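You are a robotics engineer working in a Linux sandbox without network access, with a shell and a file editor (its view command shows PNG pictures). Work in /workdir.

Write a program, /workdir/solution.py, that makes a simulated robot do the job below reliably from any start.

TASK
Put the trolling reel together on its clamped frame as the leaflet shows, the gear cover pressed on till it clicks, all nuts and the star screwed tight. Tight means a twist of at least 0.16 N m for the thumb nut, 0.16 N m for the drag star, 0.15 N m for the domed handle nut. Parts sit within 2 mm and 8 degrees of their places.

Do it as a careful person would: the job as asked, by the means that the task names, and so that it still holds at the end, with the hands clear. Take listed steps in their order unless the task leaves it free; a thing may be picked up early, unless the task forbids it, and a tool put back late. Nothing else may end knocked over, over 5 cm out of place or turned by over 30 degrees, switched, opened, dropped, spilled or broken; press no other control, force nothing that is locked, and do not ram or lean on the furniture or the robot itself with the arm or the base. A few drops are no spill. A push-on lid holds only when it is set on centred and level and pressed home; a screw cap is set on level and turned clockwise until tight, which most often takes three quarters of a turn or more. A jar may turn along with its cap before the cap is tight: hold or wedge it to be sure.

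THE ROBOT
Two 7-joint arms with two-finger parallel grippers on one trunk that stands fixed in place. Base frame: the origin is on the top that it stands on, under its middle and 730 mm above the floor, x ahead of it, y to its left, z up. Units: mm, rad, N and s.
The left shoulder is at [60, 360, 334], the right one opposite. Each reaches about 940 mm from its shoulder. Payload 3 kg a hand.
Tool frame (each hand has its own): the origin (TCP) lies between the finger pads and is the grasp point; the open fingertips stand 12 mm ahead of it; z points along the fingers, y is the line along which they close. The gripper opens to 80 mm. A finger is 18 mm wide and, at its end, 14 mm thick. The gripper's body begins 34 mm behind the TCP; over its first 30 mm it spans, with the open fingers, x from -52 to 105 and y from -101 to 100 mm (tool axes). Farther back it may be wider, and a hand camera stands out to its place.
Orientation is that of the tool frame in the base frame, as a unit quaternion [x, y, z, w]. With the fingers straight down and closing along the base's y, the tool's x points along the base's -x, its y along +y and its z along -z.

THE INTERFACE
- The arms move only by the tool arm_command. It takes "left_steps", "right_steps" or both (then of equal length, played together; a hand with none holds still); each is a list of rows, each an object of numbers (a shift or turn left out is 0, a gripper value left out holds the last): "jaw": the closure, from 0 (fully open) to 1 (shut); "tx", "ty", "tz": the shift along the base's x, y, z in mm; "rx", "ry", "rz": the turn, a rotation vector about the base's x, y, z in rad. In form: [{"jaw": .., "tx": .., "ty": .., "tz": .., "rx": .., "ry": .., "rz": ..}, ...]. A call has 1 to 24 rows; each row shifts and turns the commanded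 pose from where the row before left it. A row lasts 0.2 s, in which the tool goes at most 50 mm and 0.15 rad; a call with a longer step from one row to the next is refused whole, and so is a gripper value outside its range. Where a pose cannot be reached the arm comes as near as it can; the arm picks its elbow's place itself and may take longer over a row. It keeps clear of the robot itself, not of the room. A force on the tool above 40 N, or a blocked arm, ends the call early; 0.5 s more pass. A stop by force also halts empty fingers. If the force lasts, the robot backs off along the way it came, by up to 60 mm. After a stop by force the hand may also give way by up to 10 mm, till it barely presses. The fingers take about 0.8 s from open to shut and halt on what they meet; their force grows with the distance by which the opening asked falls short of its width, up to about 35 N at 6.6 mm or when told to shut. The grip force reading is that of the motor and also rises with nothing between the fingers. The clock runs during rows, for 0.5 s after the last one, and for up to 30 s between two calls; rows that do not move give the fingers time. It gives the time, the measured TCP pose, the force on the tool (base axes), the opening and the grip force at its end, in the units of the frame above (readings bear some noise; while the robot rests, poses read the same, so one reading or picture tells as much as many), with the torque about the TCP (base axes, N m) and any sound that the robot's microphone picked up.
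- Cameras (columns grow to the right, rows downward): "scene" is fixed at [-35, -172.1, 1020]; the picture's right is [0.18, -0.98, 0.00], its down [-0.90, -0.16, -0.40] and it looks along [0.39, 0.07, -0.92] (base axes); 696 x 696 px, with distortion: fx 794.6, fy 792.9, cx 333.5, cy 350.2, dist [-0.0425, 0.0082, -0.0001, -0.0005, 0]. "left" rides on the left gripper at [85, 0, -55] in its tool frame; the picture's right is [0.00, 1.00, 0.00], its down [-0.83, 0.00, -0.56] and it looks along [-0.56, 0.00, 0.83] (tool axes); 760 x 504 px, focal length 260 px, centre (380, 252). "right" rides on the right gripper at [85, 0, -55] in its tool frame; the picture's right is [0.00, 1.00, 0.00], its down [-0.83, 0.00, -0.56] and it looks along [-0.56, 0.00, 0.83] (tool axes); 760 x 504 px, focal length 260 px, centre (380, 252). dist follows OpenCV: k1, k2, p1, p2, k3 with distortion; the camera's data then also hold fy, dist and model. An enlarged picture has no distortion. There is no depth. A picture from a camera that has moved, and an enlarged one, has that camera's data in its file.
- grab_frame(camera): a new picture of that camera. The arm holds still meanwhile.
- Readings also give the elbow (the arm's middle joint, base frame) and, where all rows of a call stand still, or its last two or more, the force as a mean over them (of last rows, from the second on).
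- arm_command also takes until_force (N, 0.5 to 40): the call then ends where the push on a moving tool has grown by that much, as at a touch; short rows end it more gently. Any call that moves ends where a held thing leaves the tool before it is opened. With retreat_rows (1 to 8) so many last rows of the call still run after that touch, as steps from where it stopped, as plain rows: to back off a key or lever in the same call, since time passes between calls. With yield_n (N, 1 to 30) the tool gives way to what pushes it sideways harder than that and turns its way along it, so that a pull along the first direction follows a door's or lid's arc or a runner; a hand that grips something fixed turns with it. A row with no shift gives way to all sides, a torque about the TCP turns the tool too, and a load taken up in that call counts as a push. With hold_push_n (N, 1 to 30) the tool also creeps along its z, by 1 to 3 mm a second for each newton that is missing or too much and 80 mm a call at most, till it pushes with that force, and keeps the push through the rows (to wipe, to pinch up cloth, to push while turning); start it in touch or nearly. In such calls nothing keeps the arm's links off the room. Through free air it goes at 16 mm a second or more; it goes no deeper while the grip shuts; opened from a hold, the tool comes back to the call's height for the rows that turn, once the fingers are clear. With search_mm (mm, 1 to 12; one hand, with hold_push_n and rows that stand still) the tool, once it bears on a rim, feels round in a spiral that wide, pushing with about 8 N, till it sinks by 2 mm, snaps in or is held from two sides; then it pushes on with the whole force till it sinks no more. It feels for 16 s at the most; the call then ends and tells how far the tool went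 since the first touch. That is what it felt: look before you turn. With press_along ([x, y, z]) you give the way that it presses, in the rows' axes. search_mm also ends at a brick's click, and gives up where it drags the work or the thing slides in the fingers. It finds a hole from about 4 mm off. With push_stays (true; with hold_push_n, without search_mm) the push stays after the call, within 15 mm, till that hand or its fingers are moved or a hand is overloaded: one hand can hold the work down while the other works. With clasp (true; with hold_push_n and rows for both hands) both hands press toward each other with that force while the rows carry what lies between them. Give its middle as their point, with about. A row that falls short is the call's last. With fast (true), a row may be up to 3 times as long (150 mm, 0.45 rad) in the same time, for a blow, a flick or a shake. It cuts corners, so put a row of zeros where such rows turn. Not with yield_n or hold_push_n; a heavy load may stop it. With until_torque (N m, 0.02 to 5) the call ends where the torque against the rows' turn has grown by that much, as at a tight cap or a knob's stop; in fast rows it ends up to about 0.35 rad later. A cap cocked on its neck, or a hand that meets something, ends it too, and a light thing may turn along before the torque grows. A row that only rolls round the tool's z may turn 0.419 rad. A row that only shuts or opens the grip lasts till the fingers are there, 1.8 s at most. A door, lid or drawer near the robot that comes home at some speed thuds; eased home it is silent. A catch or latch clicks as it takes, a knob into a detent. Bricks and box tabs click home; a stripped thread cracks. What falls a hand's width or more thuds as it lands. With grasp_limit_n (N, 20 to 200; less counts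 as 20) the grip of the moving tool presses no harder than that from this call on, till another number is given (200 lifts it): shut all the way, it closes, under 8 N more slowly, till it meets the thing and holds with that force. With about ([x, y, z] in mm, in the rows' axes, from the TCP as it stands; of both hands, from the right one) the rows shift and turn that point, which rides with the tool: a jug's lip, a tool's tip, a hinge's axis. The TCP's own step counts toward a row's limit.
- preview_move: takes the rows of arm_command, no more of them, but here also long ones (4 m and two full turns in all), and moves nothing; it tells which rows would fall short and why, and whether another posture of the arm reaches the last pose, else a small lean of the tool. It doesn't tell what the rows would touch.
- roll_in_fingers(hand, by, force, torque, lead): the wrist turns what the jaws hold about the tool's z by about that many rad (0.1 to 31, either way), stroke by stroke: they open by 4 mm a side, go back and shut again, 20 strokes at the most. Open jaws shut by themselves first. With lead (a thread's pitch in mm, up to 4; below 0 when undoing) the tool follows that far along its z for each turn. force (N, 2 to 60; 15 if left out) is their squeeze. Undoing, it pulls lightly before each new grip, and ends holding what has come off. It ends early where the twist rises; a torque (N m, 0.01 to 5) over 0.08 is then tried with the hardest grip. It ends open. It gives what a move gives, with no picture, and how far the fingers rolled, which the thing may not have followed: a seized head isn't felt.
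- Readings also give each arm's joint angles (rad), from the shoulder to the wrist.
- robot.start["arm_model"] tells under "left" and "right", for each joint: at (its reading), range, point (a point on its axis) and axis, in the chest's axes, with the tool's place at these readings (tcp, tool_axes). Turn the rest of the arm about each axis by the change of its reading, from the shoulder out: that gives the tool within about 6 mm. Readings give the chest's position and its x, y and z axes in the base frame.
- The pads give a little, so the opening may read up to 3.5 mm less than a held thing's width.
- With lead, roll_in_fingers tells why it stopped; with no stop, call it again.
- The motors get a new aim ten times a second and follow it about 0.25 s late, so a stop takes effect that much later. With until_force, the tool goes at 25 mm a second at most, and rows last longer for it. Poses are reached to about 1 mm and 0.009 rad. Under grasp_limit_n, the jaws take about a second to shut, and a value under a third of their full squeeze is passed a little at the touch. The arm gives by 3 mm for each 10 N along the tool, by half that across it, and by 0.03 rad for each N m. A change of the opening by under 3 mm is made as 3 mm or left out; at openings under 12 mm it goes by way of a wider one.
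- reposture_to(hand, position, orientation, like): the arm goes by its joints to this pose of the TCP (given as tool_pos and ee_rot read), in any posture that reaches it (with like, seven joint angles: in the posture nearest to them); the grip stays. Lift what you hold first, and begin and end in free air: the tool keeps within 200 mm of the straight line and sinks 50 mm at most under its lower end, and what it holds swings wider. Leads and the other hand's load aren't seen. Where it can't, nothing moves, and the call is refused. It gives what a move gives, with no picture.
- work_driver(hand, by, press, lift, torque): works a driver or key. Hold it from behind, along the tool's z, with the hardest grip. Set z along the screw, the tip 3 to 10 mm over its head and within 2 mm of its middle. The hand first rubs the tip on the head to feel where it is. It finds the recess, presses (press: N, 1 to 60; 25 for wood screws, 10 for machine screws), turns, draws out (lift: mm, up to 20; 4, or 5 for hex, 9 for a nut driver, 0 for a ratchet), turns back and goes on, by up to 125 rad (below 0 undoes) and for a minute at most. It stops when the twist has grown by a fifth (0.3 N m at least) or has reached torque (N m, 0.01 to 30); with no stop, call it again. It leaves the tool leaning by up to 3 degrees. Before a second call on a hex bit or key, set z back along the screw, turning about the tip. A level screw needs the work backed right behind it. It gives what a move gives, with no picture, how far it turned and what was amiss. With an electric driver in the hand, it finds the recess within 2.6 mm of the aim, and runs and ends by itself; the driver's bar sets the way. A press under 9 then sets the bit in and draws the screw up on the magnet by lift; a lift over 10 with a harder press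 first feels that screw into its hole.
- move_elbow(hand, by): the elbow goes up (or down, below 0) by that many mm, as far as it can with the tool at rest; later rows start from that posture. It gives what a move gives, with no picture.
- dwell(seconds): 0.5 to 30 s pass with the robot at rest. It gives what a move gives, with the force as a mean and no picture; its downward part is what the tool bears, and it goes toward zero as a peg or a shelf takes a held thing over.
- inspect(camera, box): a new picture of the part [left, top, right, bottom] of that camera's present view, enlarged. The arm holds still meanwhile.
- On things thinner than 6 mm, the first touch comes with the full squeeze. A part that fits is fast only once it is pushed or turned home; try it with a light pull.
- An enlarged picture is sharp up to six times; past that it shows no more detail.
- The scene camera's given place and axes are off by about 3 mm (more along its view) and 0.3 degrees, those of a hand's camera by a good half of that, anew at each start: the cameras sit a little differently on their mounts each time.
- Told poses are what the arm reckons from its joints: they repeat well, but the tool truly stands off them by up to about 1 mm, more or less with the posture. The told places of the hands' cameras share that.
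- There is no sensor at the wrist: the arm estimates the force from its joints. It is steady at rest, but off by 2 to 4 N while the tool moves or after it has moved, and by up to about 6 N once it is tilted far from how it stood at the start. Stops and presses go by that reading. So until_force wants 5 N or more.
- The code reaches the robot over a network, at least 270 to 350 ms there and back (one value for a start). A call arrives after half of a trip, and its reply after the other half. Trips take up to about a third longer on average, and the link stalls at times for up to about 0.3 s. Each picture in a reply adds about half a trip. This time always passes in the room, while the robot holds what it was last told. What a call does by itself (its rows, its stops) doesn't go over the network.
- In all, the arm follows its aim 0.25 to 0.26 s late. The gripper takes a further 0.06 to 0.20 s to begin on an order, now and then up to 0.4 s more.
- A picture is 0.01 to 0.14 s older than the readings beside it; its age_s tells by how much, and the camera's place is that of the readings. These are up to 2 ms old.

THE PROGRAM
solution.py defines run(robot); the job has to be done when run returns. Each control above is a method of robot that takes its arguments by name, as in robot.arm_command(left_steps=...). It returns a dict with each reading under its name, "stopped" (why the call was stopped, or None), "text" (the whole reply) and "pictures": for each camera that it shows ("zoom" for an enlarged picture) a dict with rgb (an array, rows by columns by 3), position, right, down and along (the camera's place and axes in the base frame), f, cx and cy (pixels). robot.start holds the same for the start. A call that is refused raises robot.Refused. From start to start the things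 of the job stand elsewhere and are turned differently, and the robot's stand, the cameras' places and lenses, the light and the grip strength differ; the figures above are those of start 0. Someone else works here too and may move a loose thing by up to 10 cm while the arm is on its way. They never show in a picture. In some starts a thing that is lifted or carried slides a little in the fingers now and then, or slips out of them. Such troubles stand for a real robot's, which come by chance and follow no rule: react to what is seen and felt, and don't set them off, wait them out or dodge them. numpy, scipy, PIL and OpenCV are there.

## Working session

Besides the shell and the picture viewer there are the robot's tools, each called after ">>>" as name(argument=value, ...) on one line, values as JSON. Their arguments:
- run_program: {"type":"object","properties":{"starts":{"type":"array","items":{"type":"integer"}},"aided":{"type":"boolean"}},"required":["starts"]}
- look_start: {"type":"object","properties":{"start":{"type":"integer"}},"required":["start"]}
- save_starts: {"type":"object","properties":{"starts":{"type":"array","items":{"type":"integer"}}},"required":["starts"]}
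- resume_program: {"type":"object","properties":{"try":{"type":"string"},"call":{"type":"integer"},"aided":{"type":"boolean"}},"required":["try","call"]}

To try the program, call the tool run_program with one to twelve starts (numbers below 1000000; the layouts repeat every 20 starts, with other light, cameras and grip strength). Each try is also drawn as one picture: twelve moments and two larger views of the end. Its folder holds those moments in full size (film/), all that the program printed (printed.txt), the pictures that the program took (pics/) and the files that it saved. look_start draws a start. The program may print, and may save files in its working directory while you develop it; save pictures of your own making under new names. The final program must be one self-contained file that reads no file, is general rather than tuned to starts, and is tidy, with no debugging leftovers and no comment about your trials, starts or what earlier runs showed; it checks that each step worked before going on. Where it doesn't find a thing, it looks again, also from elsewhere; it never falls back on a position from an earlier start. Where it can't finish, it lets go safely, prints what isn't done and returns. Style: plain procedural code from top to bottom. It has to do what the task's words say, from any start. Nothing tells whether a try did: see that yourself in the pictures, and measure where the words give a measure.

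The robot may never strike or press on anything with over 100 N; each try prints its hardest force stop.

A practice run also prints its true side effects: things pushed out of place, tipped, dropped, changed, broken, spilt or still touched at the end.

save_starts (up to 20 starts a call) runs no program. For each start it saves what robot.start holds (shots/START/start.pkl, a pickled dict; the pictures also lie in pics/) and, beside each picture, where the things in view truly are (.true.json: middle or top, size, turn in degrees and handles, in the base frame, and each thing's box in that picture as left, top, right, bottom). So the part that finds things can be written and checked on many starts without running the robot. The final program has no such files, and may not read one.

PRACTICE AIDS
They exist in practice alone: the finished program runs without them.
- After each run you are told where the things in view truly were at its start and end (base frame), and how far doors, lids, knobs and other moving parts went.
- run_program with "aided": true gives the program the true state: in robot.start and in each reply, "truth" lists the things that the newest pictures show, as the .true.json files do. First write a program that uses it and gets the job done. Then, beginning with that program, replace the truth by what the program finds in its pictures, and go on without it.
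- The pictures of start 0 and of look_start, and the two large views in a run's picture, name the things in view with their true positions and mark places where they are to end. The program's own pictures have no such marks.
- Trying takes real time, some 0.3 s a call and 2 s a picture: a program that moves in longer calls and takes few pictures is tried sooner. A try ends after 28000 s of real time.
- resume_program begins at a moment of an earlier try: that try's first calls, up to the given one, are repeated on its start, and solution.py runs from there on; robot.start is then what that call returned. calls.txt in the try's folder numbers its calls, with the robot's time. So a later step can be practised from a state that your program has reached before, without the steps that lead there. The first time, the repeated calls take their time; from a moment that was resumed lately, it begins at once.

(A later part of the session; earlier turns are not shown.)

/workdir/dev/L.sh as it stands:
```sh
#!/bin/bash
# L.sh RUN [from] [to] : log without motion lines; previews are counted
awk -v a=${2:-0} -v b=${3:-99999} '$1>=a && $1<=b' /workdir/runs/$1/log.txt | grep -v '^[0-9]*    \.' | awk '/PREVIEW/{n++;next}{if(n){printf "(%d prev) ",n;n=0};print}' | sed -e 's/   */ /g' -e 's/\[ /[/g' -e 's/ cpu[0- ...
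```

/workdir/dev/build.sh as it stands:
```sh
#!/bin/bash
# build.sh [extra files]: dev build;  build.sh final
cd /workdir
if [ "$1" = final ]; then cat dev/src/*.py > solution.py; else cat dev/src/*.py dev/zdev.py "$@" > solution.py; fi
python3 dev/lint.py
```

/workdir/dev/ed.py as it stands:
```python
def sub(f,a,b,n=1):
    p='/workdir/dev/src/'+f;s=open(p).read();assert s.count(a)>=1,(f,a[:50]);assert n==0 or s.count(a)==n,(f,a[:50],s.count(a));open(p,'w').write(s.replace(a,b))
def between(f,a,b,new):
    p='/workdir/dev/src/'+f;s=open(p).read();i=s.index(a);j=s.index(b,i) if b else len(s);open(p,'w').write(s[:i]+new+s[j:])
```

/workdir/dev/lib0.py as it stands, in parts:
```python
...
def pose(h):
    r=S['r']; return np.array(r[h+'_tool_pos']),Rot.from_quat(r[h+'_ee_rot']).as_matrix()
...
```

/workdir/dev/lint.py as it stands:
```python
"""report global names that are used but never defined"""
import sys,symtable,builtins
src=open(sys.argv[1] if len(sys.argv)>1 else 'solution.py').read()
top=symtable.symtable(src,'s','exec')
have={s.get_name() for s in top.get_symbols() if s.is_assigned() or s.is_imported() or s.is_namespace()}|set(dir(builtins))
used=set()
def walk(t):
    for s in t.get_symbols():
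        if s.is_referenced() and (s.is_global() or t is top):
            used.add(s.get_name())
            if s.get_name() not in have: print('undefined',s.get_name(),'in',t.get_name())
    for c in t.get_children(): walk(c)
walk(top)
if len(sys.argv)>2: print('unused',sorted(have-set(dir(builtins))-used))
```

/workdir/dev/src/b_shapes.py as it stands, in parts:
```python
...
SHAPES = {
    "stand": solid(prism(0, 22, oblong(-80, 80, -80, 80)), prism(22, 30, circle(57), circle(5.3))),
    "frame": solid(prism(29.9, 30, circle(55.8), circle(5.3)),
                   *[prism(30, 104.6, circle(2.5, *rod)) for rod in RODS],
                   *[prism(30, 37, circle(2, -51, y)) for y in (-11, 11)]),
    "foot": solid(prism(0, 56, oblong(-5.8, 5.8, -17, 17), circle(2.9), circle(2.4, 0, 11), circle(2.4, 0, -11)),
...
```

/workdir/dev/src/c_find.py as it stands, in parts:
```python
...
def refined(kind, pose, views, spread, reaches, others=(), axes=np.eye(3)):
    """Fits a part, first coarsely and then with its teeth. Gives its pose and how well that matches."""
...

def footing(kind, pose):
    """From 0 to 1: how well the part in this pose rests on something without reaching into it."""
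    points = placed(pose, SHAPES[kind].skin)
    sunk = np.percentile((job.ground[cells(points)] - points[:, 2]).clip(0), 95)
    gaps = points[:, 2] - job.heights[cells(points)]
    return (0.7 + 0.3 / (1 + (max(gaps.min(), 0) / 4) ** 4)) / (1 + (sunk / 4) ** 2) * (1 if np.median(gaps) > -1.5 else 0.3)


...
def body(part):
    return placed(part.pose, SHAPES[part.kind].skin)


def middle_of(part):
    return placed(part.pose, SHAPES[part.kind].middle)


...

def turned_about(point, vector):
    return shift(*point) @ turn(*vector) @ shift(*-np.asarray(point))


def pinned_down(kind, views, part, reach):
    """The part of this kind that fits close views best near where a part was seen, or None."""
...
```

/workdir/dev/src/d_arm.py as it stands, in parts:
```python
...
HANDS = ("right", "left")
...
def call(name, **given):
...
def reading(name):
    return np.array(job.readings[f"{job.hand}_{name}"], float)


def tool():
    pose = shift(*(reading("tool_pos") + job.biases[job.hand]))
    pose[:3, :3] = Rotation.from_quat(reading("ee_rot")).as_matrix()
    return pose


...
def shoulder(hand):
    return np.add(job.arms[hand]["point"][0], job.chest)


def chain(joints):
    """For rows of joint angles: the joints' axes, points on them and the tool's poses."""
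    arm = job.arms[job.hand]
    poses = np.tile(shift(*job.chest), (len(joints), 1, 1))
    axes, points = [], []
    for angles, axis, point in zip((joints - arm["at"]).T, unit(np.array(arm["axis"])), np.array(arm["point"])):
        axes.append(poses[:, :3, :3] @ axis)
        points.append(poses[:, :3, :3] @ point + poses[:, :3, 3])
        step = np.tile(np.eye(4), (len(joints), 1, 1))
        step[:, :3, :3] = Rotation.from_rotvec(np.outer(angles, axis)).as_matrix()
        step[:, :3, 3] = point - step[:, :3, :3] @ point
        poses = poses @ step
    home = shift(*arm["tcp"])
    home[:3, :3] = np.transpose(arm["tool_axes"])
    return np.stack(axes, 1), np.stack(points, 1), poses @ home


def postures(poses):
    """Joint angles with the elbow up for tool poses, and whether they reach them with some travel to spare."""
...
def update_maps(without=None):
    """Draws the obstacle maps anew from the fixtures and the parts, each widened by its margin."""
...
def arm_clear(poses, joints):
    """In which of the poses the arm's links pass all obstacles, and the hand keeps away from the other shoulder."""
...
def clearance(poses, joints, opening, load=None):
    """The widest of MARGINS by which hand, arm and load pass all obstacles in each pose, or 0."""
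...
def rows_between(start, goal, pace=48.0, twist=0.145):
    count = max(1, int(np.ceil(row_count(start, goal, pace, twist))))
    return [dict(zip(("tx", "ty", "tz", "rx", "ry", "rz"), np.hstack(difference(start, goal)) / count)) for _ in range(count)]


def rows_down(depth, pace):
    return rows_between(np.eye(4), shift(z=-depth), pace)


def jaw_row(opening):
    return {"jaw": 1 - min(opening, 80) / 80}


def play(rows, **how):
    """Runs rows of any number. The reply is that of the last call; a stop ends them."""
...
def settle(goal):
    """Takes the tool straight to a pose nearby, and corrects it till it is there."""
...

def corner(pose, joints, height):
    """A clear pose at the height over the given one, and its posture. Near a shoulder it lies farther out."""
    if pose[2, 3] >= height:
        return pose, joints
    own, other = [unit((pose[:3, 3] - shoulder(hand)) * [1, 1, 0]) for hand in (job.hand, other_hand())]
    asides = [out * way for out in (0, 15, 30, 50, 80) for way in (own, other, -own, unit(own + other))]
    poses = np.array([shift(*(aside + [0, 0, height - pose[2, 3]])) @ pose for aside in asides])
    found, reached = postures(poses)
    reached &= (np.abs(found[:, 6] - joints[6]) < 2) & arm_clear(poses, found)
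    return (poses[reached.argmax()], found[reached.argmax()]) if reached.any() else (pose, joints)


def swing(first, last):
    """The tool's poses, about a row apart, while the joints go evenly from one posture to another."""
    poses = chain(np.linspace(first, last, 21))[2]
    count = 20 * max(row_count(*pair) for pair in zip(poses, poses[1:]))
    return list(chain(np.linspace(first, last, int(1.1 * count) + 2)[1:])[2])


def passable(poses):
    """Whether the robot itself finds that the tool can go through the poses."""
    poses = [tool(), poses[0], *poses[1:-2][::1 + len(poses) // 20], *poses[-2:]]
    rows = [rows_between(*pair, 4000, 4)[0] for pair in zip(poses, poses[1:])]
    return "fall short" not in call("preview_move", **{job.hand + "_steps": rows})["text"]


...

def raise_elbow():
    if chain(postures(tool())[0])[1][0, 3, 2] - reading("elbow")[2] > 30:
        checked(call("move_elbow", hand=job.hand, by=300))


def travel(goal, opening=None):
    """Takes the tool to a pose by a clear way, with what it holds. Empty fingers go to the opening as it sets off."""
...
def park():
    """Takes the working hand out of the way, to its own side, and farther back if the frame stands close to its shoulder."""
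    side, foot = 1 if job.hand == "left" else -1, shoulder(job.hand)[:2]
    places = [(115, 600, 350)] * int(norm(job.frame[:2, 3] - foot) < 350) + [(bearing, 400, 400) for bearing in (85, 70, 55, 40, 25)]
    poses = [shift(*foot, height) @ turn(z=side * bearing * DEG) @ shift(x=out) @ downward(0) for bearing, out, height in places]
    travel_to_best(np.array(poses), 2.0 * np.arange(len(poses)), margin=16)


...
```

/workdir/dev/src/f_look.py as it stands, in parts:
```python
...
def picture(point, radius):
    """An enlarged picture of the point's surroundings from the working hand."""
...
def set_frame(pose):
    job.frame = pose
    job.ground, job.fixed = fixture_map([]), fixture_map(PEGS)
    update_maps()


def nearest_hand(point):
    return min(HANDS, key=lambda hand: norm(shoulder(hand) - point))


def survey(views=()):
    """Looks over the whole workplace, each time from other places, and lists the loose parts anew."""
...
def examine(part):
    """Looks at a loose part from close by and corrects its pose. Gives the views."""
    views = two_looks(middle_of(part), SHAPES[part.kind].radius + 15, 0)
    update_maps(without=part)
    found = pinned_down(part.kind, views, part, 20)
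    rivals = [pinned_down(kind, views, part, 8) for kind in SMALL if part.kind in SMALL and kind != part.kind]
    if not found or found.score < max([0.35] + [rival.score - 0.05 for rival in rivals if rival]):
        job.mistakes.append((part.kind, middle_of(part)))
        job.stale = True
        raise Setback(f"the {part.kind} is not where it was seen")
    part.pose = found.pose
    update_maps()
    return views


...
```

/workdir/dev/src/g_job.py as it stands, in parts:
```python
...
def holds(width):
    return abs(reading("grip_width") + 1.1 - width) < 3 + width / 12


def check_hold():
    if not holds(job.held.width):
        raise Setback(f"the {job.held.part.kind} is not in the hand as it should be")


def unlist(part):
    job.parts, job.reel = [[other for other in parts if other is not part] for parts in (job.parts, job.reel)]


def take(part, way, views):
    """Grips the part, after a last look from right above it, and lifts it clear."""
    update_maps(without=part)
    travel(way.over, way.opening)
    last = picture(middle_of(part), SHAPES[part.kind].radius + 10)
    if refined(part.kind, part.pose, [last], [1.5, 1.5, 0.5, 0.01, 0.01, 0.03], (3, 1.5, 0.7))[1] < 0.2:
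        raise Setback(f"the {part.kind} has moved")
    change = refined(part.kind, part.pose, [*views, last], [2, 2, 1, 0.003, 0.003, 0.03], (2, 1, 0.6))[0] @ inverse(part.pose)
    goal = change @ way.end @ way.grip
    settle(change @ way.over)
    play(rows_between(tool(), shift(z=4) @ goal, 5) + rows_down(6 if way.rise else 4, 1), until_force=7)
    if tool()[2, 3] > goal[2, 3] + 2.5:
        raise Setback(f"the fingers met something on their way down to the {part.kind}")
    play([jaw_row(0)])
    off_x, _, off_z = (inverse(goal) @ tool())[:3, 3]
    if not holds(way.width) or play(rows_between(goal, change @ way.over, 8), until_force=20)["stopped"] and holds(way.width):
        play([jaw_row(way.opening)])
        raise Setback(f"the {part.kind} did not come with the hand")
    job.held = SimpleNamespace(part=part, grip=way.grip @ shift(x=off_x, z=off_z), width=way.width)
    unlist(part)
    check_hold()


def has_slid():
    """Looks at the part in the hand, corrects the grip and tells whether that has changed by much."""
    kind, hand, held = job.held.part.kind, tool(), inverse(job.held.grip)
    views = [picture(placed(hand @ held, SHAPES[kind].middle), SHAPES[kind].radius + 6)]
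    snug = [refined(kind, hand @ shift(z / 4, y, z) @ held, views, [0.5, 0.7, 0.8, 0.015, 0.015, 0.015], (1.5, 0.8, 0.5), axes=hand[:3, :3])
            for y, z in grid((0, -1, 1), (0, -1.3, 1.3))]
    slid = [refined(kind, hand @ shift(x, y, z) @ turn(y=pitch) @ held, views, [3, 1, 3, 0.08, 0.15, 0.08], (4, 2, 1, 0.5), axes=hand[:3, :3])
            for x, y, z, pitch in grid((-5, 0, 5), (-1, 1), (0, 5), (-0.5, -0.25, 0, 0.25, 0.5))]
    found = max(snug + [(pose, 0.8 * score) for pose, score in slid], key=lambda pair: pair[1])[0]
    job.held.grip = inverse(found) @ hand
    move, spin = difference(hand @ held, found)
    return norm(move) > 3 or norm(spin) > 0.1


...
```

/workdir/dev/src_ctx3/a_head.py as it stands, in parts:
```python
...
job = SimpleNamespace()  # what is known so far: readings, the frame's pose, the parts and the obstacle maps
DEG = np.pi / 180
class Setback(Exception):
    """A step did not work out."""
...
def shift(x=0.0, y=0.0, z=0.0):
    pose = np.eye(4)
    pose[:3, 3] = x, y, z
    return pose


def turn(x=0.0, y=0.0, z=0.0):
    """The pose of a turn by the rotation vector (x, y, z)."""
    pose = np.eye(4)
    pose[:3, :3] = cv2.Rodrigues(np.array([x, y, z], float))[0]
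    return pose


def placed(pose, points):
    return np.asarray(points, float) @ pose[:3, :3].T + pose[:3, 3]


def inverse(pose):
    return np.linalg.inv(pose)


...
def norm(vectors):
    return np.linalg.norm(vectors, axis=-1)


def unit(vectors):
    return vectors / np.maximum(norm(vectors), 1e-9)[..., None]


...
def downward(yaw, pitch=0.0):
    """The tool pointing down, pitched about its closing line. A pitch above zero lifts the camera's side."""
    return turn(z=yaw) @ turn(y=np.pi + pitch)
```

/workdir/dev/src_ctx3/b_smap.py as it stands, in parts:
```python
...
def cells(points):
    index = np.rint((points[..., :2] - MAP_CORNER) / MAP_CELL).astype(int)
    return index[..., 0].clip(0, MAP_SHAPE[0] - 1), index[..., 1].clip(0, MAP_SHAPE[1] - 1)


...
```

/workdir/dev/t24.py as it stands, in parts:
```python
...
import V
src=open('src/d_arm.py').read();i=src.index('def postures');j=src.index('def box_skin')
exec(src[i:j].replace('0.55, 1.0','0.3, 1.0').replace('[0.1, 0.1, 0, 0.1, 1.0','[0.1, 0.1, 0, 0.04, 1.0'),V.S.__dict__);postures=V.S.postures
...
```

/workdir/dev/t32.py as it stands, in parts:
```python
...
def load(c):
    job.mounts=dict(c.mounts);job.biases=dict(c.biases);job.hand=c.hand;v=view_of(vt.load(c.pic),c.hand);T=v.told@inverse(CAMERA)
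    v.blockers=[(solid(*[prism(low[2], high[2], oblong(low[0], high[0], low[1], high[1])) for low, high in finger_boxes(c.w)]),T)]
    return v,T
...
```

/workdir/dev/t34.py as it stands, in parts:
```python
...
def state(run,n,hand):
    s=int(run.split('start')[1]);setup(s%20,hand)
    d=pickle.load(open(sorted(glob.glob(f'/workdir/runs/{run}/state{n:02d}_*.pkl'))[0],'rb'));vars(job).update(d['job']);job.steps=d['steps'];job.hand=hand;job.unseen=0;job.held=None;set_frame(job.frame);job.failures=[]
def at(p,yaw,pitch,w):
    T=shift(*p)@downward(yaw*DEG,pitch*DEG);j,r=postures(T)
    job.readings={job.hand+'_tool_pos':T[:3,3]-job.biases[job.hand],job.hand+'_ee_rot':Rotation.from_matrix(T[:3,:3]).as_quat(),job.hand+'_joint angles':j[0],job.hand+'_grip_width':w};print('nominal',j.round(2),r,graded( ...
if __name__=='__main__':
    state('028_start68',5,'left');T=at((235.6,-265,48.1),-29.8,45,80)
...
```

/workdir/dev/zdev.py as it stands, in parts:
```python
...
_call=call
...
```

```bash
cd /workdir/dev; python3 - <<'E'
from ed import *
between('d_arm.py','def corner(pose','def swing(','''def corners(pose, joints, height):
    """Poses at the height over the given one, with their postures: right above it first, then aside and turned a little."""
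    if pose[2, 3] >= height:
        return [(pose, joints)]
    point = pose[:3, 3]
    away, out = [unit((point - shoulder(hand)) * [1, 1, 0]) for hand in (nearest_hand(point), job.hand)]
    asides = [0 * away] + [far * way for far in (20, 45, 80, 130) for way in (away, unit(away + [1, 0, 0]), -out)]
    poses = np.array([shift(*(aside + [0, 0, height - point[2]])) @ turned_about(point, (0, 0, yaw)) @ pose
                      for yaw in (0, 0.5, -0.5) for aside in asides])
    found, reached = postures(poses)
    reached &= (np.abs(found[:, 6] - joints[6]) < 2) & arm_clear(poses, found)
    return list(zip(poses[reached], found[reached]))


''')
between('d_arm.py','def passable(','def raise_elbow','''def passable_share(poses):
    """The share of the way through the poses that the robot itself finds it can go."""
    poses = [tool(), poses[0], *poses[1:-2][::1 + len(poses) // 20], *poses[-2:]]
    rows = [rows_between(*pair, 4000, 4)[0] for pair in zip(poses, poses[1:])]
    trouble = call("preview_move", **{job.hand + "_steps": rows})["text"].partition("fall short: row")[2]
    if "no clear posture" in trouble:
        raise Setback("the hand cannot reach its goal")
    return (int(trouble.replace(",", " ").split()[0]) - 1) / len(rows) if trouble else 1


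def route(start, goal, opening, load):
    """The lowest clear way up, across by the joints and down: the poses from its first corner to its second."""
    def clear(poses, joints, width):
        aside = [norm(poses[:, :2, 3] - end[:2, 3]) + 100 * norm(poses[:, :3, 0] - end[:3, 0]) for end in (start, goal)]
        return (clearance(poses, joints, width, load) >= np.select([aside[0] < 5, np.minimum(*aside) < 30], [0, 2], margin)).all()

    def legs(end, joints, width):
        return (pair for pair in corners(end, joints, height)[:12] if clear(np.linspace(end, pair[0], 20), np.linspace(joints, pair[1], 20), width))

    (first, last), reached = postures([start, goal])
    if not reached[0] or abs(first[6] - reading("joint angles")[6]) > 2:
        first = reading("joint angles")
    lowest, previews = 0, 0
    if norm(goal[:2, 3] - start[:2, 3]) > 130:  # a long way also passes over parts that may have been moved into it
        lowest = max([body(part)[:, 2].max() for part in job.parts] + [45]) + 12 + (15 if load is None else load[:, 2].max())
    for margin, height in product((16, 4), lowest + np.array([0, 40, 70, 110, 150, 190, 230, 280, 340, 400])):
        ups, downs = legs(start, first, reading("grip_width")), legs(goal, last, opening)
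        up, down = next(ups, None), next(downs, None)
        while up and down and previews < 40:
            sweep = np.linspace(up[1], down[1], 8 + int(40 * np.abs(down[1] - up[1]).max()))
            if not clear(chain(sweep)[2], sweep, opening):
                break
            across = [up[0], *swing(up[1], down[1])[:-1], down[0]]
            share, previews = passable_share([*across, goal]), previews + 1
            if share == 1:
                return across
            up, down = (next(ups, None), down) if share < 0.5 else (up, next(downs, None))
    raise Setback("there is no clear way for the hand")


''')
sub('d_arm.py','''def chain(joints):''','''def nearest_hand(point):
    return min(HANDS, key=lambda hand: norm(shoulder(hand) - point))


def chain(joints):''')
sub('f_look.py','''def nearest_hand(point):
    return min(HANDS, key=lambda hand: norm(shoulder(hand) - point))


''','')
sub('c_find.py','''def turned_about(point, vector):
    return shift(*point) @ turn(*vector) @ shift(*-np.asarray(point))


''','')
sub('a_head.py','''def placed(pose''','''def turned_about(point, vector):
    return shift(*point) @ turn(*vector) @ shift(*-np.asarray(point))


def placed(pose''')
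between('g_job.py','def take(part','def has_slid','''def take(part, way, views):
    """Grips the part, after a last look from right above it, and lifts it clear."""
    travel(way.over, way.opening)
    last = picture(middle_of(part), SHAPES[part.kind].radius + 10)
    if refined(part.kind, part.pose, [last], [1.5, 1.5, 0.5, 0.01, 0.01, 0.03], (3, 1.5, 0.7))[1] < 0.2:
        raise Setback(f"the {part.kind} has moved")
    change = refined(part.kind, part.pose, [*views, last], [2, 2, 1, 0.003, 0.003, 0.03], (2, 1, 0.6))[0] @ inverse(part.pose)
    goal = change @ way.end @ way.grip
    settle(change @ way.over)
    for _ in range(2):
        if tool()[2, 3] > goal[2, 3] + 3:
            play(rows_between(tool(), shift(z=4) @ goal, 5) + rows_down(6 if way.rise else 4, 1), until_force=7)
    if tool()[2, 3] > goal[2, 3] + 3:
        raise Setback(f"the fingers met something on their way down to the {part.kind}")
    play([jaw_row(0)])
    off_x, _, off_z = (inverse(goal) @ tool())[:3, 3]
    if not holds(way.width) or play(rows_between(goal, change @ way.over, 8), until_force=20)["stopped"] and holds(way.width):
        play([jaw_row(way.opening)])
        raise Setback(f"the {part.kind} did not come with the hand")
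    job.held = SimpleNamespace(part=part, grip=way.grip @ shift(x=off_x, z=off_z), width=way.width)
    unlist(part)
    update_maps()
    check_hold()


''')
sub('f_look.py','''    part.pose = found.pose
    update_maps()''','''    points = body(found)
    part.pose = shift(z=np.median(job.ground[cells(points)]).clip(points[:, 2].min()) - points[:, 2].min()) @ found.pose  # not in the ground
    update_maps()''')
E
cat V.py; cat >> t34.py <<'E'
E
python3 - <<'E'
s=open('/workdir/dev/t34.py').read()
s=s[:s.index("if __name__")]+'''
def rt(S,G,op,load=None):
    t=time.time()
    try: P=route(S,G,op,load);print('  ok',len(P),P[0][:3,3],P[-1][:3,3],'minz',min(p[2,3] for p in P),'%.1fs'%(time.time()-t))
    except Setback as e: print('  FAIL',e,'%.1fs'%(time.time()-t))
route.__globals__['passable_share']=lambda p:1
if __name__=='__main__':
    state('028_start68',5,'left');T=at((235.6,-265,48.1),-29.8,45,80)
    for y in (30,105,210): rt(T,shift(114,-195,40)@downward(y*DEG,(10 if y<200 else -10)*DEG),36)
    state('028_start61',15,'right');T=at((160.1,-45.1,52.5),-61.3,-10,15);job.parts=[p for p in job.parts if p.kind!='handle'];update_maps()
    rt(T,shift(370,-25,180)@downward(90*DEG,-10*DEG),15);rt(T,shift(370,-25,180)@downward(-90*DEG,-10*DEG),15)
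'''
open('/workdir/dev/t34.py','w').write(s)
E
export OMP_NUM_THREADS=1; python3 t34.py
```

```text
"""dev helpers: loads the source pieces as one module"""
import sys,glob,json,types,cv2,numpy as np,os,time
sys.path.insert(0,'/workdir/dev')
import vt,mock
from mont import mont
S=types.ModuleType('S')
for f in sorted(glob.glob('/workdir/dev/src/*.py')): exec(compile(open(f).read(),f,'exec'),S.__dict__)
globals().update({k:v for k,v in S.__dict__.items() if not k.startswith('__')})
np.set_printoptions(precision=2,suppress=True,linewidth=170)
job.mounts={k:np.eye(4) for k in('left','right','scene')};job.biases={k:np.zeros(3) for k in job.mounts};job.failures=[];job.unseen=0;job.held=None;job.hard_places=[];job.dropped=set()
import pickle;job.robot=SimpleNamespace(start=pickle.load(open('/workdir/shots/0/start.pkl','rb')))
NAMES={'reel pillar':'pillar','reel foot':'foot','wound reel spool':'spool','reel head plate':'head plate','small pinion':'pinion','main gear':'main gear','black drag washer':'black washer','steel washer':'steel washer','white spacer sleeve':'sleeve','reel handle':'handle','thumb nut':'thumb nut','gear cover':'cover','drag star':'star','domed handle nut':'domed nut'}
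FY={3:-225,13:-225,6:-425,10:-425}
RUNS={int(d.split('start')[1]):d for d in sorted(glob.glob('/workdir/runs/01[56]_*'))}
def zooms(d):
    fs=sorted(glob.glob(d+'/pics/*_zoom.png'),key=lambda f:int(os.path.basename(f).split('_')[0]))
    out=[]
    for f in fs:
        v=view_of(vt.load(f),'right');v.name=os.path.basename(f)[:-9];out.append(v)
    return out
def true_parts(n):
    out=[]
    for t in mock.truth(n):
        if t['name'] in NAMES:
            k=NAMES[t['name']];yaw=(t['yaw']+90)*DEG
            if k=='cover': yaw=(t['yaw']+90)*DEG
            out.append(SimpleNamespace(kind=k,centre=np.array(t['centre']),tilt=t['tilt'],pose=shift(*t['centre'])@turn(z=yaw)@shift(*-SHAPES[k].middle)))
    return out
def overlay(view,shape,pose,size=400,pad=8,others=(),gamma=.7,text='',col=(0,255,0)):
    into=inverse(eye_of(view))@pose
    u=pixels(view,placed(into,shape.skin));c=(u.min(0)+u.max(0))/2;h=np.ptp(u,axis=0).max()/2*1.15+pad
    s=size/2/h;M=np.array([[s,0,size/2-s*c[0]],[0,s,size/2-s*c[1]]])
    im=cv2.warpAffine(view.levels[0][...,::-1],M,(size,size),flags=cv2.INTER_CUBIC)
    im=(255*(im/255.)**gamma).astype(np.uint8)
    e=edges_in(view,shape,pose,others)
    for p in pixels(view,placed(into,e[:,0])):
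        cv2.circle(im,tuple(np.rint((M@[*p,1])*8).astype(int)),9,col,-1,cv2.LINE_AA,3)
    cv2.putText(im,text,(2,14),0,.5,(255,255,0),1)
    return im
def calibrated(n):
    Z=zooms(RUNS[n]);job.mounts['right']=np.eye(4)
    job.frame=fit(SHAPES['frame'],shift(340,FY.get(n,-25),0),Z[9:14],[5,5,1,.003,.003,.05],(6,3,1.5,.8,.6),mount=True)
    job.ground,job.fixed=fixture_map([]),fixture_map(PEGS)
    return Z
def sees(v,p,minpx=0):
    l=placed(inverse(eye_of(v)),p);return l[2]>0 and in_picture(v,pixels(v,l),20) and v.f/l[2]>minpx
def closeups(Z,p):
    """close-up views aimed at a true part"""
    out=[]
    for v in Z[14:]:
        l=placed(inverse(eye_of(v)),p.centre);u=pixels(v,l)
        if l[2]>0 and norm((u-v.size/2)/v.size)<.13: out.append(v)
    return out
def fit_true(p,vs,shape=None):
    s=shape or SHAPES[p.kind];q=shift(*(job.frame[:3,3]-[340,round((job.frame[1,3]+25)/200)*200-25,0]))@p.pose
    opts=[q]
    if p.kind=='pinion': opts=[q@turn(z=a*DEG) for a in(0,6.4,12.8,19.2)]
    if p.kind in('cover',): opts=[q,shift(*placed(q,s.middle))@turn(z=np.pi)@shift(*-placed(q,s.middle))@q]
    if p.kind=='star': opts=[q,q@turn(z=np.pi/6)]
    r=[fit(s,o,vs,[2,2,1,.003,.003,.05],(2,1,.5)) for o in opts]
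    sc=[agreement(p.kind,o,vs,.3) for o in r]
    return r[np.argmax(sc)],max(sc)
nominal [[ 1.16  1.16 -0.    0.98  0.44  1.67  0.53]] [ True] [16.]
  ok 12 [ 235.6 -265.   352. ] [ 138.88 -118.97  352.  ] minz 352.0 0.7s
  ok 36 [ 235.6 -265.   352. ] [154.44 -71.45 352.  ] minz 352.0 1.0s
  ok 20 [ 223.43 -221.68  412.  ] [ 128.   -152.23  412.  ] minz 412.0 0.8s
nominal [[ 1.24  0.15  0.    2.82 -0.42  0.32 -3.56]] [ True] [8.]
  ok 26 [160.1 -45.1 182. ] [370. -25. 182.] minz 182.0 0.5s
  ok 7 [160.1 -45.1 182. ] [370. -25. 182.] minz 182.0 0.3s
```

```bash
cd /workdir/dev; python3 - <<'E'
from ed import *
sub('f_look.py','''    points = body(found)
    part.pose = shift(z=np.median(job.ground[cells(points)]).clip(points[:, 2].min()) - points[:, 2].min()) @ found.pose  # not in the ground
''','''    part.pose = shift(z=min(sunk(body(found)), 2.5)) @ found.pose
''')
sub('c_find.py','''def footing(kind, pose):
    """From 0 to 1: how well the part in this pose rests on something without reaching into it."""
    points = placed(pose, SHAPES[kind].skin)
    sunk = np.percentile((job.ground[cells(points)] - points[:, 2]).clip(0), 95)
    gaps = points[:, 2] - job.heights[cells(points)]
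    return (0.7 + 0.3 / (1 + (max(gaps.min(), 0) / 4) ** 4)) / (1 + (sunk / 4) ** 2)''','''def sunk(points):
    """How deep the lowest of the points lie in the table or the furniture."""
    return np.percentile((job.ground[cells(points)] - points[:, 2]).clip(0), 95)


def footing(kind, pose):
    """From 0 to 1: how well the part in this pose rests on something without reaching into it."""
    points = placed(pose, SHAPES[kind].skin)
    gaps = points[:, 2] - job.heights[cells(points)]
    return (0.7 + 0.3 / (1 + (max(gaps.min(), 0) / 4) ** 4)) / (1 + (sunk(points) / 4) ** 2)''')
E
cd ..; W=170 dev/L.sh 028_start60 490 1700 | grep -v -E "has_slid|take |seen_on|DONE|TRUTH"| cut -c1-140; W=170 dev/L.sh 028_start60 2230 2380| cut -c1-140
```

```text
498 == STEP 5 thumb nut call 248
498 plan_for thumb nut NONE
(4 prev) 536 examine thumb nut [83.9 40. 0. ] y2.6 t0.0 up1.0  o16
536 plan_for thumb nut right yaw45 pitch52 open36 cost19.4 spotNone
575 examine thumb nut [84. 39.7 -2.8] y1.6 t0.0 up1.0  o17
575 plan_for thumb nut NONE
575 plan_for thumb nut left yaw225 pitch0 open36 cost4.5 spotNone
623 examine thumb nut [205.2 -184.2 7.5] y-0.1 t0.0 up1.0  o18
623 plan_for thumb nut left yaw30 pitch0 open36 cost2.9 spotNone
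803 screw thumb nut left pitch0 sweep120 tight=True
811 == STEP 6 thumb nut call 370
811 plan_for thumb nut NONE
830 examine thumb nut [83.9 40. -0.4] y5.0 t0.0 up1.0  o22
830 plan_for thumb nut right yaw45 pitch52 open36 cost19.5 spotNone
873 examine thumb nut [85.2 39.8 -2.5] y0.4 t5.2 up1.0  o23
873 plan_for thumb nut NONE
873 plan_for thumb nut left yaw210 pitch0 open36 cost4.7 spotNone
920 examine thumb nut [285. -194.9 7.5] y-1.1 t0.0 up1.0  o24
920 plan_for thumb nut left yaw300 pitch0 open36 cost3.6 spotNone
1123 screw thumb nut right pitch0 sweep110 tight=True
1130 == STEP 7 thumb nut call 496
1130 plan_for thumb nut NONE
1173 examine thumb nut [83.9 39.8 -0.3] y-2.0 t0.0 up1.0  o28
1173 plan_for thumb nut right yaw45 pitch52 open36 cost19.2 spotNone
1212 examine thumb nut [85.1 39.9 -2.5] y0.2 t4.5 up1.0  o29
1212 plan_for thumb nut NONE
1212 plan_for handle right yaw90 pitch-10 open30 cost9.0 spot[428.1 -196.2 8. ]
1246 examine handle [132.9 -26.4 0.8] y91.4 t0.1 up1.0  o30
1246 plan_for handle right yaw240 pitch10 open32 cost9.2 spot[428.1 -196.2 8. ]
1283 set_aside handle [428.2 -196.4 10.5] y14.9 t0.0
1283 make_room thumb nut
1283 plan_for thumb nut NONE
1317 examine thumb nut [83.9 39.9 -0.2] y-4.1 t0.0 up1.0  o32
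1317 plan_for thumb nut right yaw60 pitch52 open36 cost19.4 spotNone
1358 examine thumb nut [85.3 39.4 -2.5] y-1.1 t4.7 up1.0  o33
1358 plan_for thumb nut NONE
1358 plan_for domed nut right yaw285 pitch-20 open36 cost11.3 spot[158.2 193.7 0.4]
1394 examine domed nut [213.7 35.2 -1.1] y-0.4 t0.1 up1.0  o34
1394 plan_for domed nut right yaw15 pitch-10 open36 cost10.8 spot[157.9 193.7 0.1]
1437 set_aside domed nut [157.6 193.9 -0.4] y45.1 t0.0
1437 make_room thumb nut
1437 plan_for thumb nut NONE
1474 examine thumb nut [83.9 39.9 -0.4] y-1.1 t0.1 up1.0  o36
1474 plan_for thumb nut right yaw45 pitch52 open36 cost19.5 spotNone
1517 examine thumb nut [85.8 40. -1.7] y-1.0 t5.7 up1.0  o37
1517 plan_for thumb nut NONE
1517 SETBACK do_step do_step/bring/make_room : the hand cannot get at the thumb nut
1532 recover lost[]
1568 survey domed(159,194)0.94 cover(467,-8)0.58 black(349,98)0.61 handle(428,-197)0.42 sleeve(259,-236)0.55 steel(292,171)0.49 thumb(86,40)
1568 plan_for thumb nut right yaw60 pitch58 open36 cost21.3 spot[217.9 153.7 8. ]
1592 examine thumb nut [84.6 39.4 -0.7] y0.9 t0.0 up1.0  o38
1592 plan_for thumb nut right yaw30 pitch52 open36 cost18.2 spotNone
2232 seen_on_reel sleeve off[0.6 0.1 -1.2] [368.6 -26.1 110.8] y-1.6 t1.2 s0.82 next0.53 o58 white spacer sleeve[370.0, -25.0, 119.0]y156.0t
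2232 do_step DONE sleeve real3836
2232 == STEP 13 cover call 983
2232 plan_for cover NONE
2265 examine cover [465.2 0.2 0.1] y95.7 t0.1 up1.0  o59
2265 plan_for cover NONE
2265 SETBACK do_step do_step/bring/make_room : the hand cannot get at the cover
2272 recover lost[]
2314 survey handle(428,-197)0.53 star(329,-261)0.53 domed(158,194)0.60 cover(467,-9)0.45
2314 TRUTH
2314 plan_for cover NONE
2341 examine cover [465.3 0.3 0.2] y96.0 t0.1 up1.0  o60
2341 plan_for cover right yaw90 pitch10 open80 cost14.1 spot[242. 159.6 8. ]
2361 take cover hover0.74 all0.69 d[-0.1 0.1 0.3] w70.6/71.3
2367 has_slid cover False d[-0.8 -0.5 0.2] r[-0.2 -0.3 1.1] tight0.88 loose0.89 d[-0.9 -0.6 0.3] r[-0.2 -0.3 1.1] o61
2376 set_aside cover [242.5 160.3 8.1] y135.1 t0.0
2376 plan_for cover right yaw12 pitch0 open68 cost5.4 spotNone
```

View /workdir/start0/pics/000_scene.png

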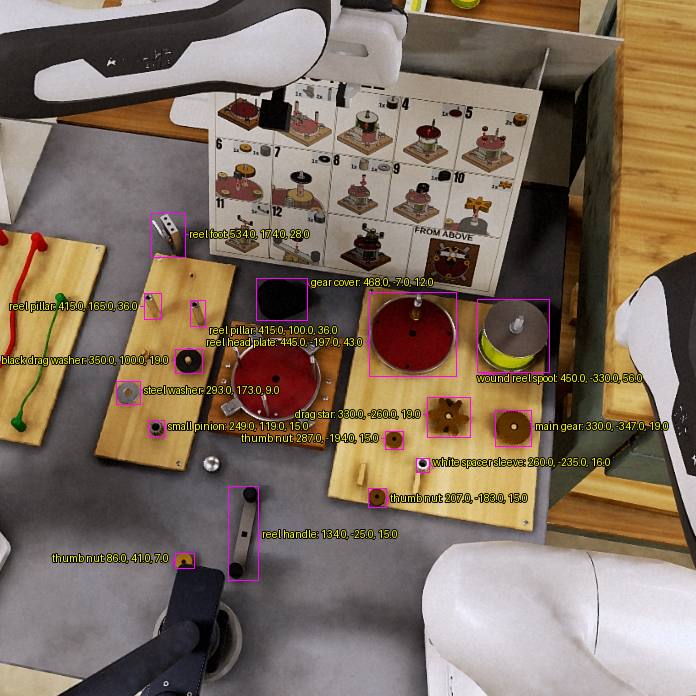

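```bash
cd /workdir; cat > dev/x_probe.py <<'E'


def run(robot):
    import re
    vars(job).update(robot=robot, readings=robot.start, arms=robot.start["arm_model"], chest=np.array(robot.start["chest position"]),
                     mounts={hand: np.eye(4) for hand in HANDS}, biases={hand: np.zeros(3) for hand in HANDS},
                     hand=HANDS[0], held=None, aim=np.eye(4), frame=shift(340,-425), parts=[], reel=[], clicked=False,
                     failures=[], mistakes=[], hard_places=[], lost=[], dropped=set(), surveys=0, stale=False)
    job.unseen=120;set_frame(job.frame)
    out=open('probe.txt','w',buffering=1)
    def pv(P):
        P=[tool(),*P];rows=[rows_between(*p,4000,4)[0] for p in zip(P,P[1:])]
        t=_call("preview_move",**{job.hand+"_steps":rows})["text"]
        if 'fall short' not in t: return '  ok '
        m=re.search(r'short by ([\d.]+) mm and ([\d.]+)',t)
        why='A' if 'other arm' in t else 'B' if 'body' in t else 'S' if 'itself' in t else 'R'
        seen.add(re.sub(r'[\d.]+','',t.partition('(row')[2])[:200])
        return f"{why}{float(m[1]):3.0f}{'+' if 'another posture' in t else '-'}"
    seen=set()
    job.hand='left';park();job.hand='right'
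    travel(shift(420,-360,220)@downward(-1))
    print('RIGHT vertical; columns r',file=out)
    for z in (20,60,115,180):
        for yaw in (0,-60,-120,-180,60):
            print('z',z,'yaw',yaw,*[pv([shift(420,-360,z)@downward((yaw-57)/2*DEG),shift(400,-360,z)@downward(yaw*DEG),shift(60+(r+340)/2,-360,z)@downward(yaw*DEG),shift(60+r,-360,z)@downward(yaw*DEG)]) for r in (300,270,240,210,180,150,130)],file=out)
    print('RIGHT pitched yaw 0, z 50',file=out)
    for pitch in (15,30,45,60):
        print('pitch',pitch,*[pv([shift(420,-360,50)@downward(-.5),shift(400,-360,50)@downward(0,pitch*DEG),shift(60+r,-360,50)@downward(0,pitch*DEG)]) for r in (240,210,180,150,130,115)],file=out)
    foot=shoulder('right')[:2]
    for bearing,far,high in ((115,600,350),(85,400,400),(150,600,350)):
        job.hand='right';travel(shift(*foot,high)@turn(z=-bearing*DEG)@shift(x=far)@downward(0))
        job.hand='left';travel(shift(340,-150,200)@downward(0))
        print('LEFT, right parked',bearing,far,job.readings['right_joint angles'],'columns x at y=-374 | (289,-425)',file=out)
        for z in (50,120):
            for yaw,pitch in ((0,0),(0,20),(0,40),(45,0),(45,30),(90,0),(90,30),(-90,-30),(180,0),(-135,0)):
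                T=downward(yaw*DEG,pitch*DEG);mid=[shift(340,-200,160)@downward(yaw*DEG/2,0)]
                print('z',z,'yaw',yaw,'p',pitch,*[pv(mid+[shift(x+40,y+40,z+20)@T,shift(x,y,z)@T]) for x,y in ((280,-374),(240,-374),(196,-374),(289,-425),(207,-442))],file=out)
        park()
    print(*seen,sep='\n',file=out)
E
dev/build.sh dev/x_probe.py
```

```text
(no output)
```

>>> run_program(starts=[6])

```text
start 6: the program ran to its end; ended at 282 s after 496 calls; force stops 0; side effects: none; picture: runs/030_start6/film.png
truly, at the start (base frame, mm): reel pillar middle [415.0, -300.0, 36.0], turned -90.0 degrees; reel pillar middle [415.0, -235.0, 36.0], turned -90.0 degrees; reel foot middle [196.0, -369.0, 28.0], turned -169.0 degrees; wound reel spool middle [450.0, -730.0, 56.0], turned -90.0 degrees; reel head plate middle [444.0, -564.0, 43.0], turned -87.0 degrees; small pinion middle [233.0, -492.0, 7.0], turned 178.0 degrees; main gear middle [330.0, -747.0, 19.0], turned -90.0 degrees; black drag washer middle [350.0, -300.0, 19.0], turned -90.0 degrees; steel washer middle [262.0, -238.0, 9.0], turned -96.0 degrees; white spacer sleeve middle [149.0, -638.0, 8.0], turned -161.0 degrees; reel handle middle [232.0, -769.0, 23.0], turned 134.0 degrees; thumb nut middle [238.0, -299.0, 15.0], turned -28.0 degrees; thumb nut middle [459.0, -259.0, 15.0], turned -43.0 degrees; thumb nut middle [496.0, -166.0, 7.0], turned -173.0 degrees; gear cover middle [107.0, -528.0, 12.0], turned 82.0 degrees; drag star middle [330.0, -660.0, 19.0], turned -90.0 degrees
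truly, at the end (base frame, mm): reel pillar middle [415.0, -300.0, 36.0], turned -90.0 degrees; reel pillar middle [415.0, -235.0, 36.0], turned -90.0 degrees; reel foot middle [196.0, -369.0, 28.0], turned -169.0 degrees; wound reel spool middle [450.0, -730.0, 56.0], turned -90.0 degrees; reel head plate middle [444.0, -564.0, 43.0], turned -87.0 degrees; small pinion middle [233.0, -492.0, 7.0], turned 178.0 degrees; main gear middle [330.0, -747.0, 19.0], turned -90.0 degrees; black drag washer middle [350.0, -300.0, 19.0], turned -90.0 degrees; steel washer middle [262.0, -238.0, 9.0], turned -96.0 degrees; reel handle middle [232.0, -769.0, 23.0], turned 134.0 degrees; thumb nut middle [238.0, -299.0, 15.0], turned -28.0 degrees; thumb nut middle [459.0, -259.0, 15.0], turned -43.0 degrees; thumb nut middle [496.0, -166.0, 7.0], turned -173.0 degrees; drag star middle [330.0, -660.0, 19.0], turned -90.0 degrees; domed handle nut middle [208.0, -443.0, 9.0], turned -19.0 degrees
```

```bash
cd /workdir; cat runs/030_start6/probe.txt
```

```text
RIGHT vertical; columns r
z 20 yaw 0   ok    ok    ok    ok  R 31- R 61- B 82-
z 20 yaw -60   ok    ok    ok    ok  B  9- B 40- B 60-
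z 20 yaw -120   ok    ok    ok    ok  R 32- B 43- R 83-
z 20 yaw -180   ok    ok    ok    ok  B  9+ B  4- B 25-
z 20 yaw 60   ok    ok    ok    ok  B 11- B 42- B 61-
z 60 yaw 0   ok    ok    ok  R 27- R 57- R 87- R106-
z 60 yaw -60   ok    ok    ok  R 27+ R 57- R 87- R107-
z 60 yaw -120   ok    ok    ok  R 27+ R 57- R 88- R  3-
z 60 yaw -180 R  2+ R  2+ R  2+ R  2+ R  2+ R  2- R  2-
z 60 yaw 60   ok    ok    ok  R 26+ R 57- R 87- R106-
z 115 yaw 0   ok    ok  R 22+ R 52+ R 81+ B 16- B 26-
z 115 yaw -60   ok    ok  R 22+ R 52+ R 81+ B 16- B 28-
z 115 yaw -120   ok    ok  R 22+ R 53+ R 83- R 18- R 28-
z 115 yaw -180 R  5+ R  5+ R  5+ R  5+ R  5+ R  5+ R  5-
z 115 yaw 60   ok    ok  R 22+ R 52+ R 81- B 34- B 44-
z 180 yaw 0   ok    ok  B 27- B 57- B  6- B 22- B 34-
z 180 yaw -60   ok    ok  B 25- B 55- B  5- B 19- B 31-
z 180 yaw -120   ok    ok  B 25- B 55- B  5- B 21- B 31-
z 180 yaw -180 R  2+ R  2+ R  2- R  2- R  2- R  2- R  2-
z 180 yaw 60   ok    ok  B 27- B 57- B  6- B 21- B 31-
RIGHT pitched yaw 0, z 50
pitch 15   ok    ok  B 13- R 42- R 62- R 77-
pitch 30   ok    ok    ok  R 26- B 30- B 45-
pitch 45   ok    ok    ok    ok    ok  B 18-
pitch 60   ok    ok    ok    ok    ok    ok 
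LEFT, right parked 115 600 [-1.126, 0.241, -0.956, 1.831, 0.216, 1.182, -0.148] columns x at y=-374 | (289,-425)
z 50 yaw 0 p 0   ok  A 49- B 41- A 50- A 72-
z 50 yaw 0 p 20   ok    ok  A 58- R 16- A 24-
z 50 yaw 0 p 40 R 51-   ok  B  8- R 42- R 30-
z 50 yaw 45 p 0 A 57- A 36- A 62- A 36- A112-
z 50 yaw 45 p 30   ok    ok  B 17-   ok  B 30-
z 50 yaw 90 p 0 A 88- A104- A124- A124- A170-
z 50 yaw 90 p 30 A 35+ A 19- A 55- A 38+ A129-
z 50 yaw -90 p -30   ok  B 32- B 32-   ok  B 47-
z 50 yaw 180 p 0 B164+ B173- B193- B207- B241-
z 50 yaw -135 p 0   ok  A 20- A 17- A 45- A 80-
z 120 yaw 0 p 0 A 40- A 60- A 21- A 12- A 78-
z 120 yaw 0 p 20   ok  A 20- A 40- R 12- A 45-
z 120 yaw 0 p 40 R 35-   ok    ok  R 37- R 24-
z 120 yaw 45 p 0 A 23- A 42- A 61- A 51- A107-
z 120 yaw 45 p 30   ok    ok  A 29-   ok  A 31-
z 120 yaw 90 p 0 A 76- A 90- A110- A115- A158-
z 120 yaw 90 p 30 A 23+ A 44- A 66- A 64+ A124-
z 120 yaw -90 p -30   ok  B 17- A 42-   ok  A 54-
z 120 yaw 180 p 0 B138- B149- B172- B187- B224-
z 120 yaw -135 p 0 A 44- A  5- A 25- A 19- A 84-
LEFT, right parked 85 400 [-0.857, -0.581, -0.522, 2.381, -0.291, 1.292, 0.267] columns x at y=-374 | (289,-425)
z 50 yaw 0 p 0   ok  A 50- A 41- R 31- A 72-
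z 50 yaw 0 p 20   ok    ok  B 58- R 15- R 60-
z 50 yaw 0 p 40 R 51-   ok  B  8- R 42- R 30-
z 50 yaw 45 p 0 A 51- A 47- A 75- A 55- A121-
z 50 yaw 45 p 30   ok    ok  B 19-   ok  B 29-
z 50 yaw 90 p 0 A 90+ A110- A132- A126- A175-
z 50 yaw 90 p 30 A 47+ A 48- A 86- A 38+ A140-
z 50 yaw -90 p -30   ok  B 31- B 32-   ok  B 46-
z 50 yaw 180 p 0 B164+ B173- B193- B207- B241-
z 50 yaw -135 p 0   ok  A 34- A  8- R 33- A 70-
z 120 yaw 0 p 0 A 30- A 60- A 32- A 56- A 78-
z 120 yaw 0 p 20   ok    ok  A 40- R 13- A 11-
z 120 yaw 0 p 40 R 37-   ok    ok  R 36- R 24-
z 120 yaw 45 p 0 A 18- A 48- A 72- A 33- A114-
z 120 yaw 45 p 30   ok    ok  A 49-   ok  A 21-
z 120 yaw 90 p 0 A 80- A 96- A117- A115- A163-
z 120 yaw 90 p 30 A 30+ A 58- A 84- A 63+ A134-
z 120 yaw -90 p -30   ok  B 17- A 42-   ok  A 30-
z 120 yaw 180 p 0 B138- B149- B171- B187- B224-
z 120 yaw -135 p 0 A 35- A 60- A 36- A 50- A 75-
LEFT, right parked 150 600 [-1.527, 0.358, -1.223, 1.826, 0.363, 1.21, -0.25] columns x at y=-374 | (289,-425)
z 50 yaw 0 p 0   ok  B 46- B 41- A 49- A 48-
z 50 yaw 0 p 20   ok    ok  B 59- R 16- A 24-
z 50 yaw 0 p 40 R 58-   ok  B  8- R 43- R 31-
z 50 yaw 45 p 0 A 34- A  8- A 24- A 15- A 88-
z 50 yaw 45 p 30   ok    ok  B 19-   ok  B 29-
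z 50 yaw 90 p 0 A 68+ A 84- A101- A106- A150-
z 50 yaw 90 p 30   ok  B 32- B 22- A 53+ A 90-
z 50 yaw -90 p -30   ok  B 32- B 33-   ok  B 47-
z 50 yaw 180 p 0 B164+ B173- B193- B207- B241-
z 50 yaw -135 p 0   ok  A 11- A 15- A 41- A 50-
z 120 yaw 0 p 0 A 20- A 30- A 20- A 18- A 56-
z 120 yaw 0 p 20   ok    ok  A 30- R 13- A 22-
z 120 yaw 0 p 40 R 31-   ok    ok  R 38- R 26-
z 120 yaw 45 p 0 A  6- A 22- A 37- A 35- A 86-
z 120 yaw 45 p 30   ok    ok  B 20-   ok  A 60-
z 120 yaw 90 p 0 A 60- A 74- A 91- A 97- A140-
z 120 yaw 90 p 30 A 56+ A 13- A 24- A 38+ A 94-
z 120 yaw -90 p -30   ok  B 19- A 44-   ok  A 45-
z 120 yaw 180 p 0 B138- B149- B171- B187- B224-
z 120 yaw -135 p 0 A 20- A 40- A 21- A  8- A 62-
 : the arm would meet the robot's body; short by  mm and  rad; no clear posture reaches the last pose from here)
 : joint ,  at its end ( is at the shoulder); short by  mm and  rad; no clear posture reaches the last pose from here; it does with the tool turned by [-, , ] rad about the base axes)
 : joint  at its end ( is at the shoulder); short by  mm and  rad; no clear posture reaches the last pose from here; it does with the tool turned by [, , ] rad about the base axes)
 : the arm would meet the other arm; short by  mm and  rad; no clear posture reaches the last pose from here; it does with the tool turned by [, , -] rad about the base axes)
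 : the arm would meet the other arm; short by  mm and  rad; no clear posture reaches the last pose from here; it does with the tool turned by [-, , -] rad about the base axes)
 : joint ,  at its end ( is at the shoulder); short by  mm and  rad; no clear posture reaches the last pose from here; it does with the tool turned by [, , ] rad about the base axes)
 : joint  at its end ( is at the shoulder); short by  mm and  rad; no clear posture reaches the last pose from here)
 : the arm is stretched; short by  mm and  rad; no clear posture reaches the last pose from here; it does with the tool turned by [-, , ] rad about the base axes)
 : the arm would meet the other arm; short by  mm and  rad; no clear posture reaches the last pose from here; it does with the tool turned by [-, -, ] rad about the base axes)
 : joint  at its end ( is at the shoulder); short by  mm and  rad; no clear posture reaches the last pose from here; it does with the tool turned by [-, , ] rad about the base axes)
 : joint ,  at its end ( is at the shoulder); short by  mm and  rad; no clear posture reaches the last pose from here; it does with the tool turned by [, -, ] rad about the base axes)
 : the arm would meet the robot's body; short by  mm and  rad; no clear posture reaches the last pose from here; it does with the tool turned by [, , ] rad about the base axes)
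 : the arm would meet the robot's body; short by  mm and  rad; no clear posture reaches the last pose from here; it does with the tool turned by [-, -, ] rad about the base axes)
 : joint  at its end ( is at the shoulder); short by  mm and  rad; another posture of the arm reaches the last pose)
 : the arm would meet the robot's body; short by  mm and  rad; another posture of the arm reaches the last pose)
 : the arm would meet the robot's body; short by  mm and  rad; no clear posture reaches the last pose from here; it does with the tool turned by [-, , ] rad about the base axes)
 : the arm would meet the robot's body; short by  mm and  rad; no clear posture reaches the last pose from here; it does with the tool turned by [-, , -] rad about the base axes)
 : joint ,  at its end ( is at the shoulder); short by  mm and  rad; no clear posture reaches the last pose from here)
 : joint ,  at its end ( is at the shoulder); short by  mm and  rad; another posture of the arm reaches the last pose)
 : the arm is stretched; short by  mm and  rad; no clear posture reaches the last pose from here)
 : the arm would meet the other arm; short by  mm and  rad; no clear posture reaches the last pose from here; it does with the tool turned by [-, , ] rad about the base axes)
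 : the arm would meet the robot's body; short by  mm and  rad; no clear posture reaches the last pose from here; it does with the tool turned by [, , -] rad about the base axes)
 : the arm would meet the other arm; short by  mm and  rad; no clear posture reaches the last pose from here)
 : the arm would meet the other arm; short by  mm and  rad; another posture of the arm reaches the last pose)
 : the arm would meet the robot's body; short by  mm and  rad; no clear posture reaches the last pose from here; it does with the tool turned by [, -, ] rad about the base axes)
```

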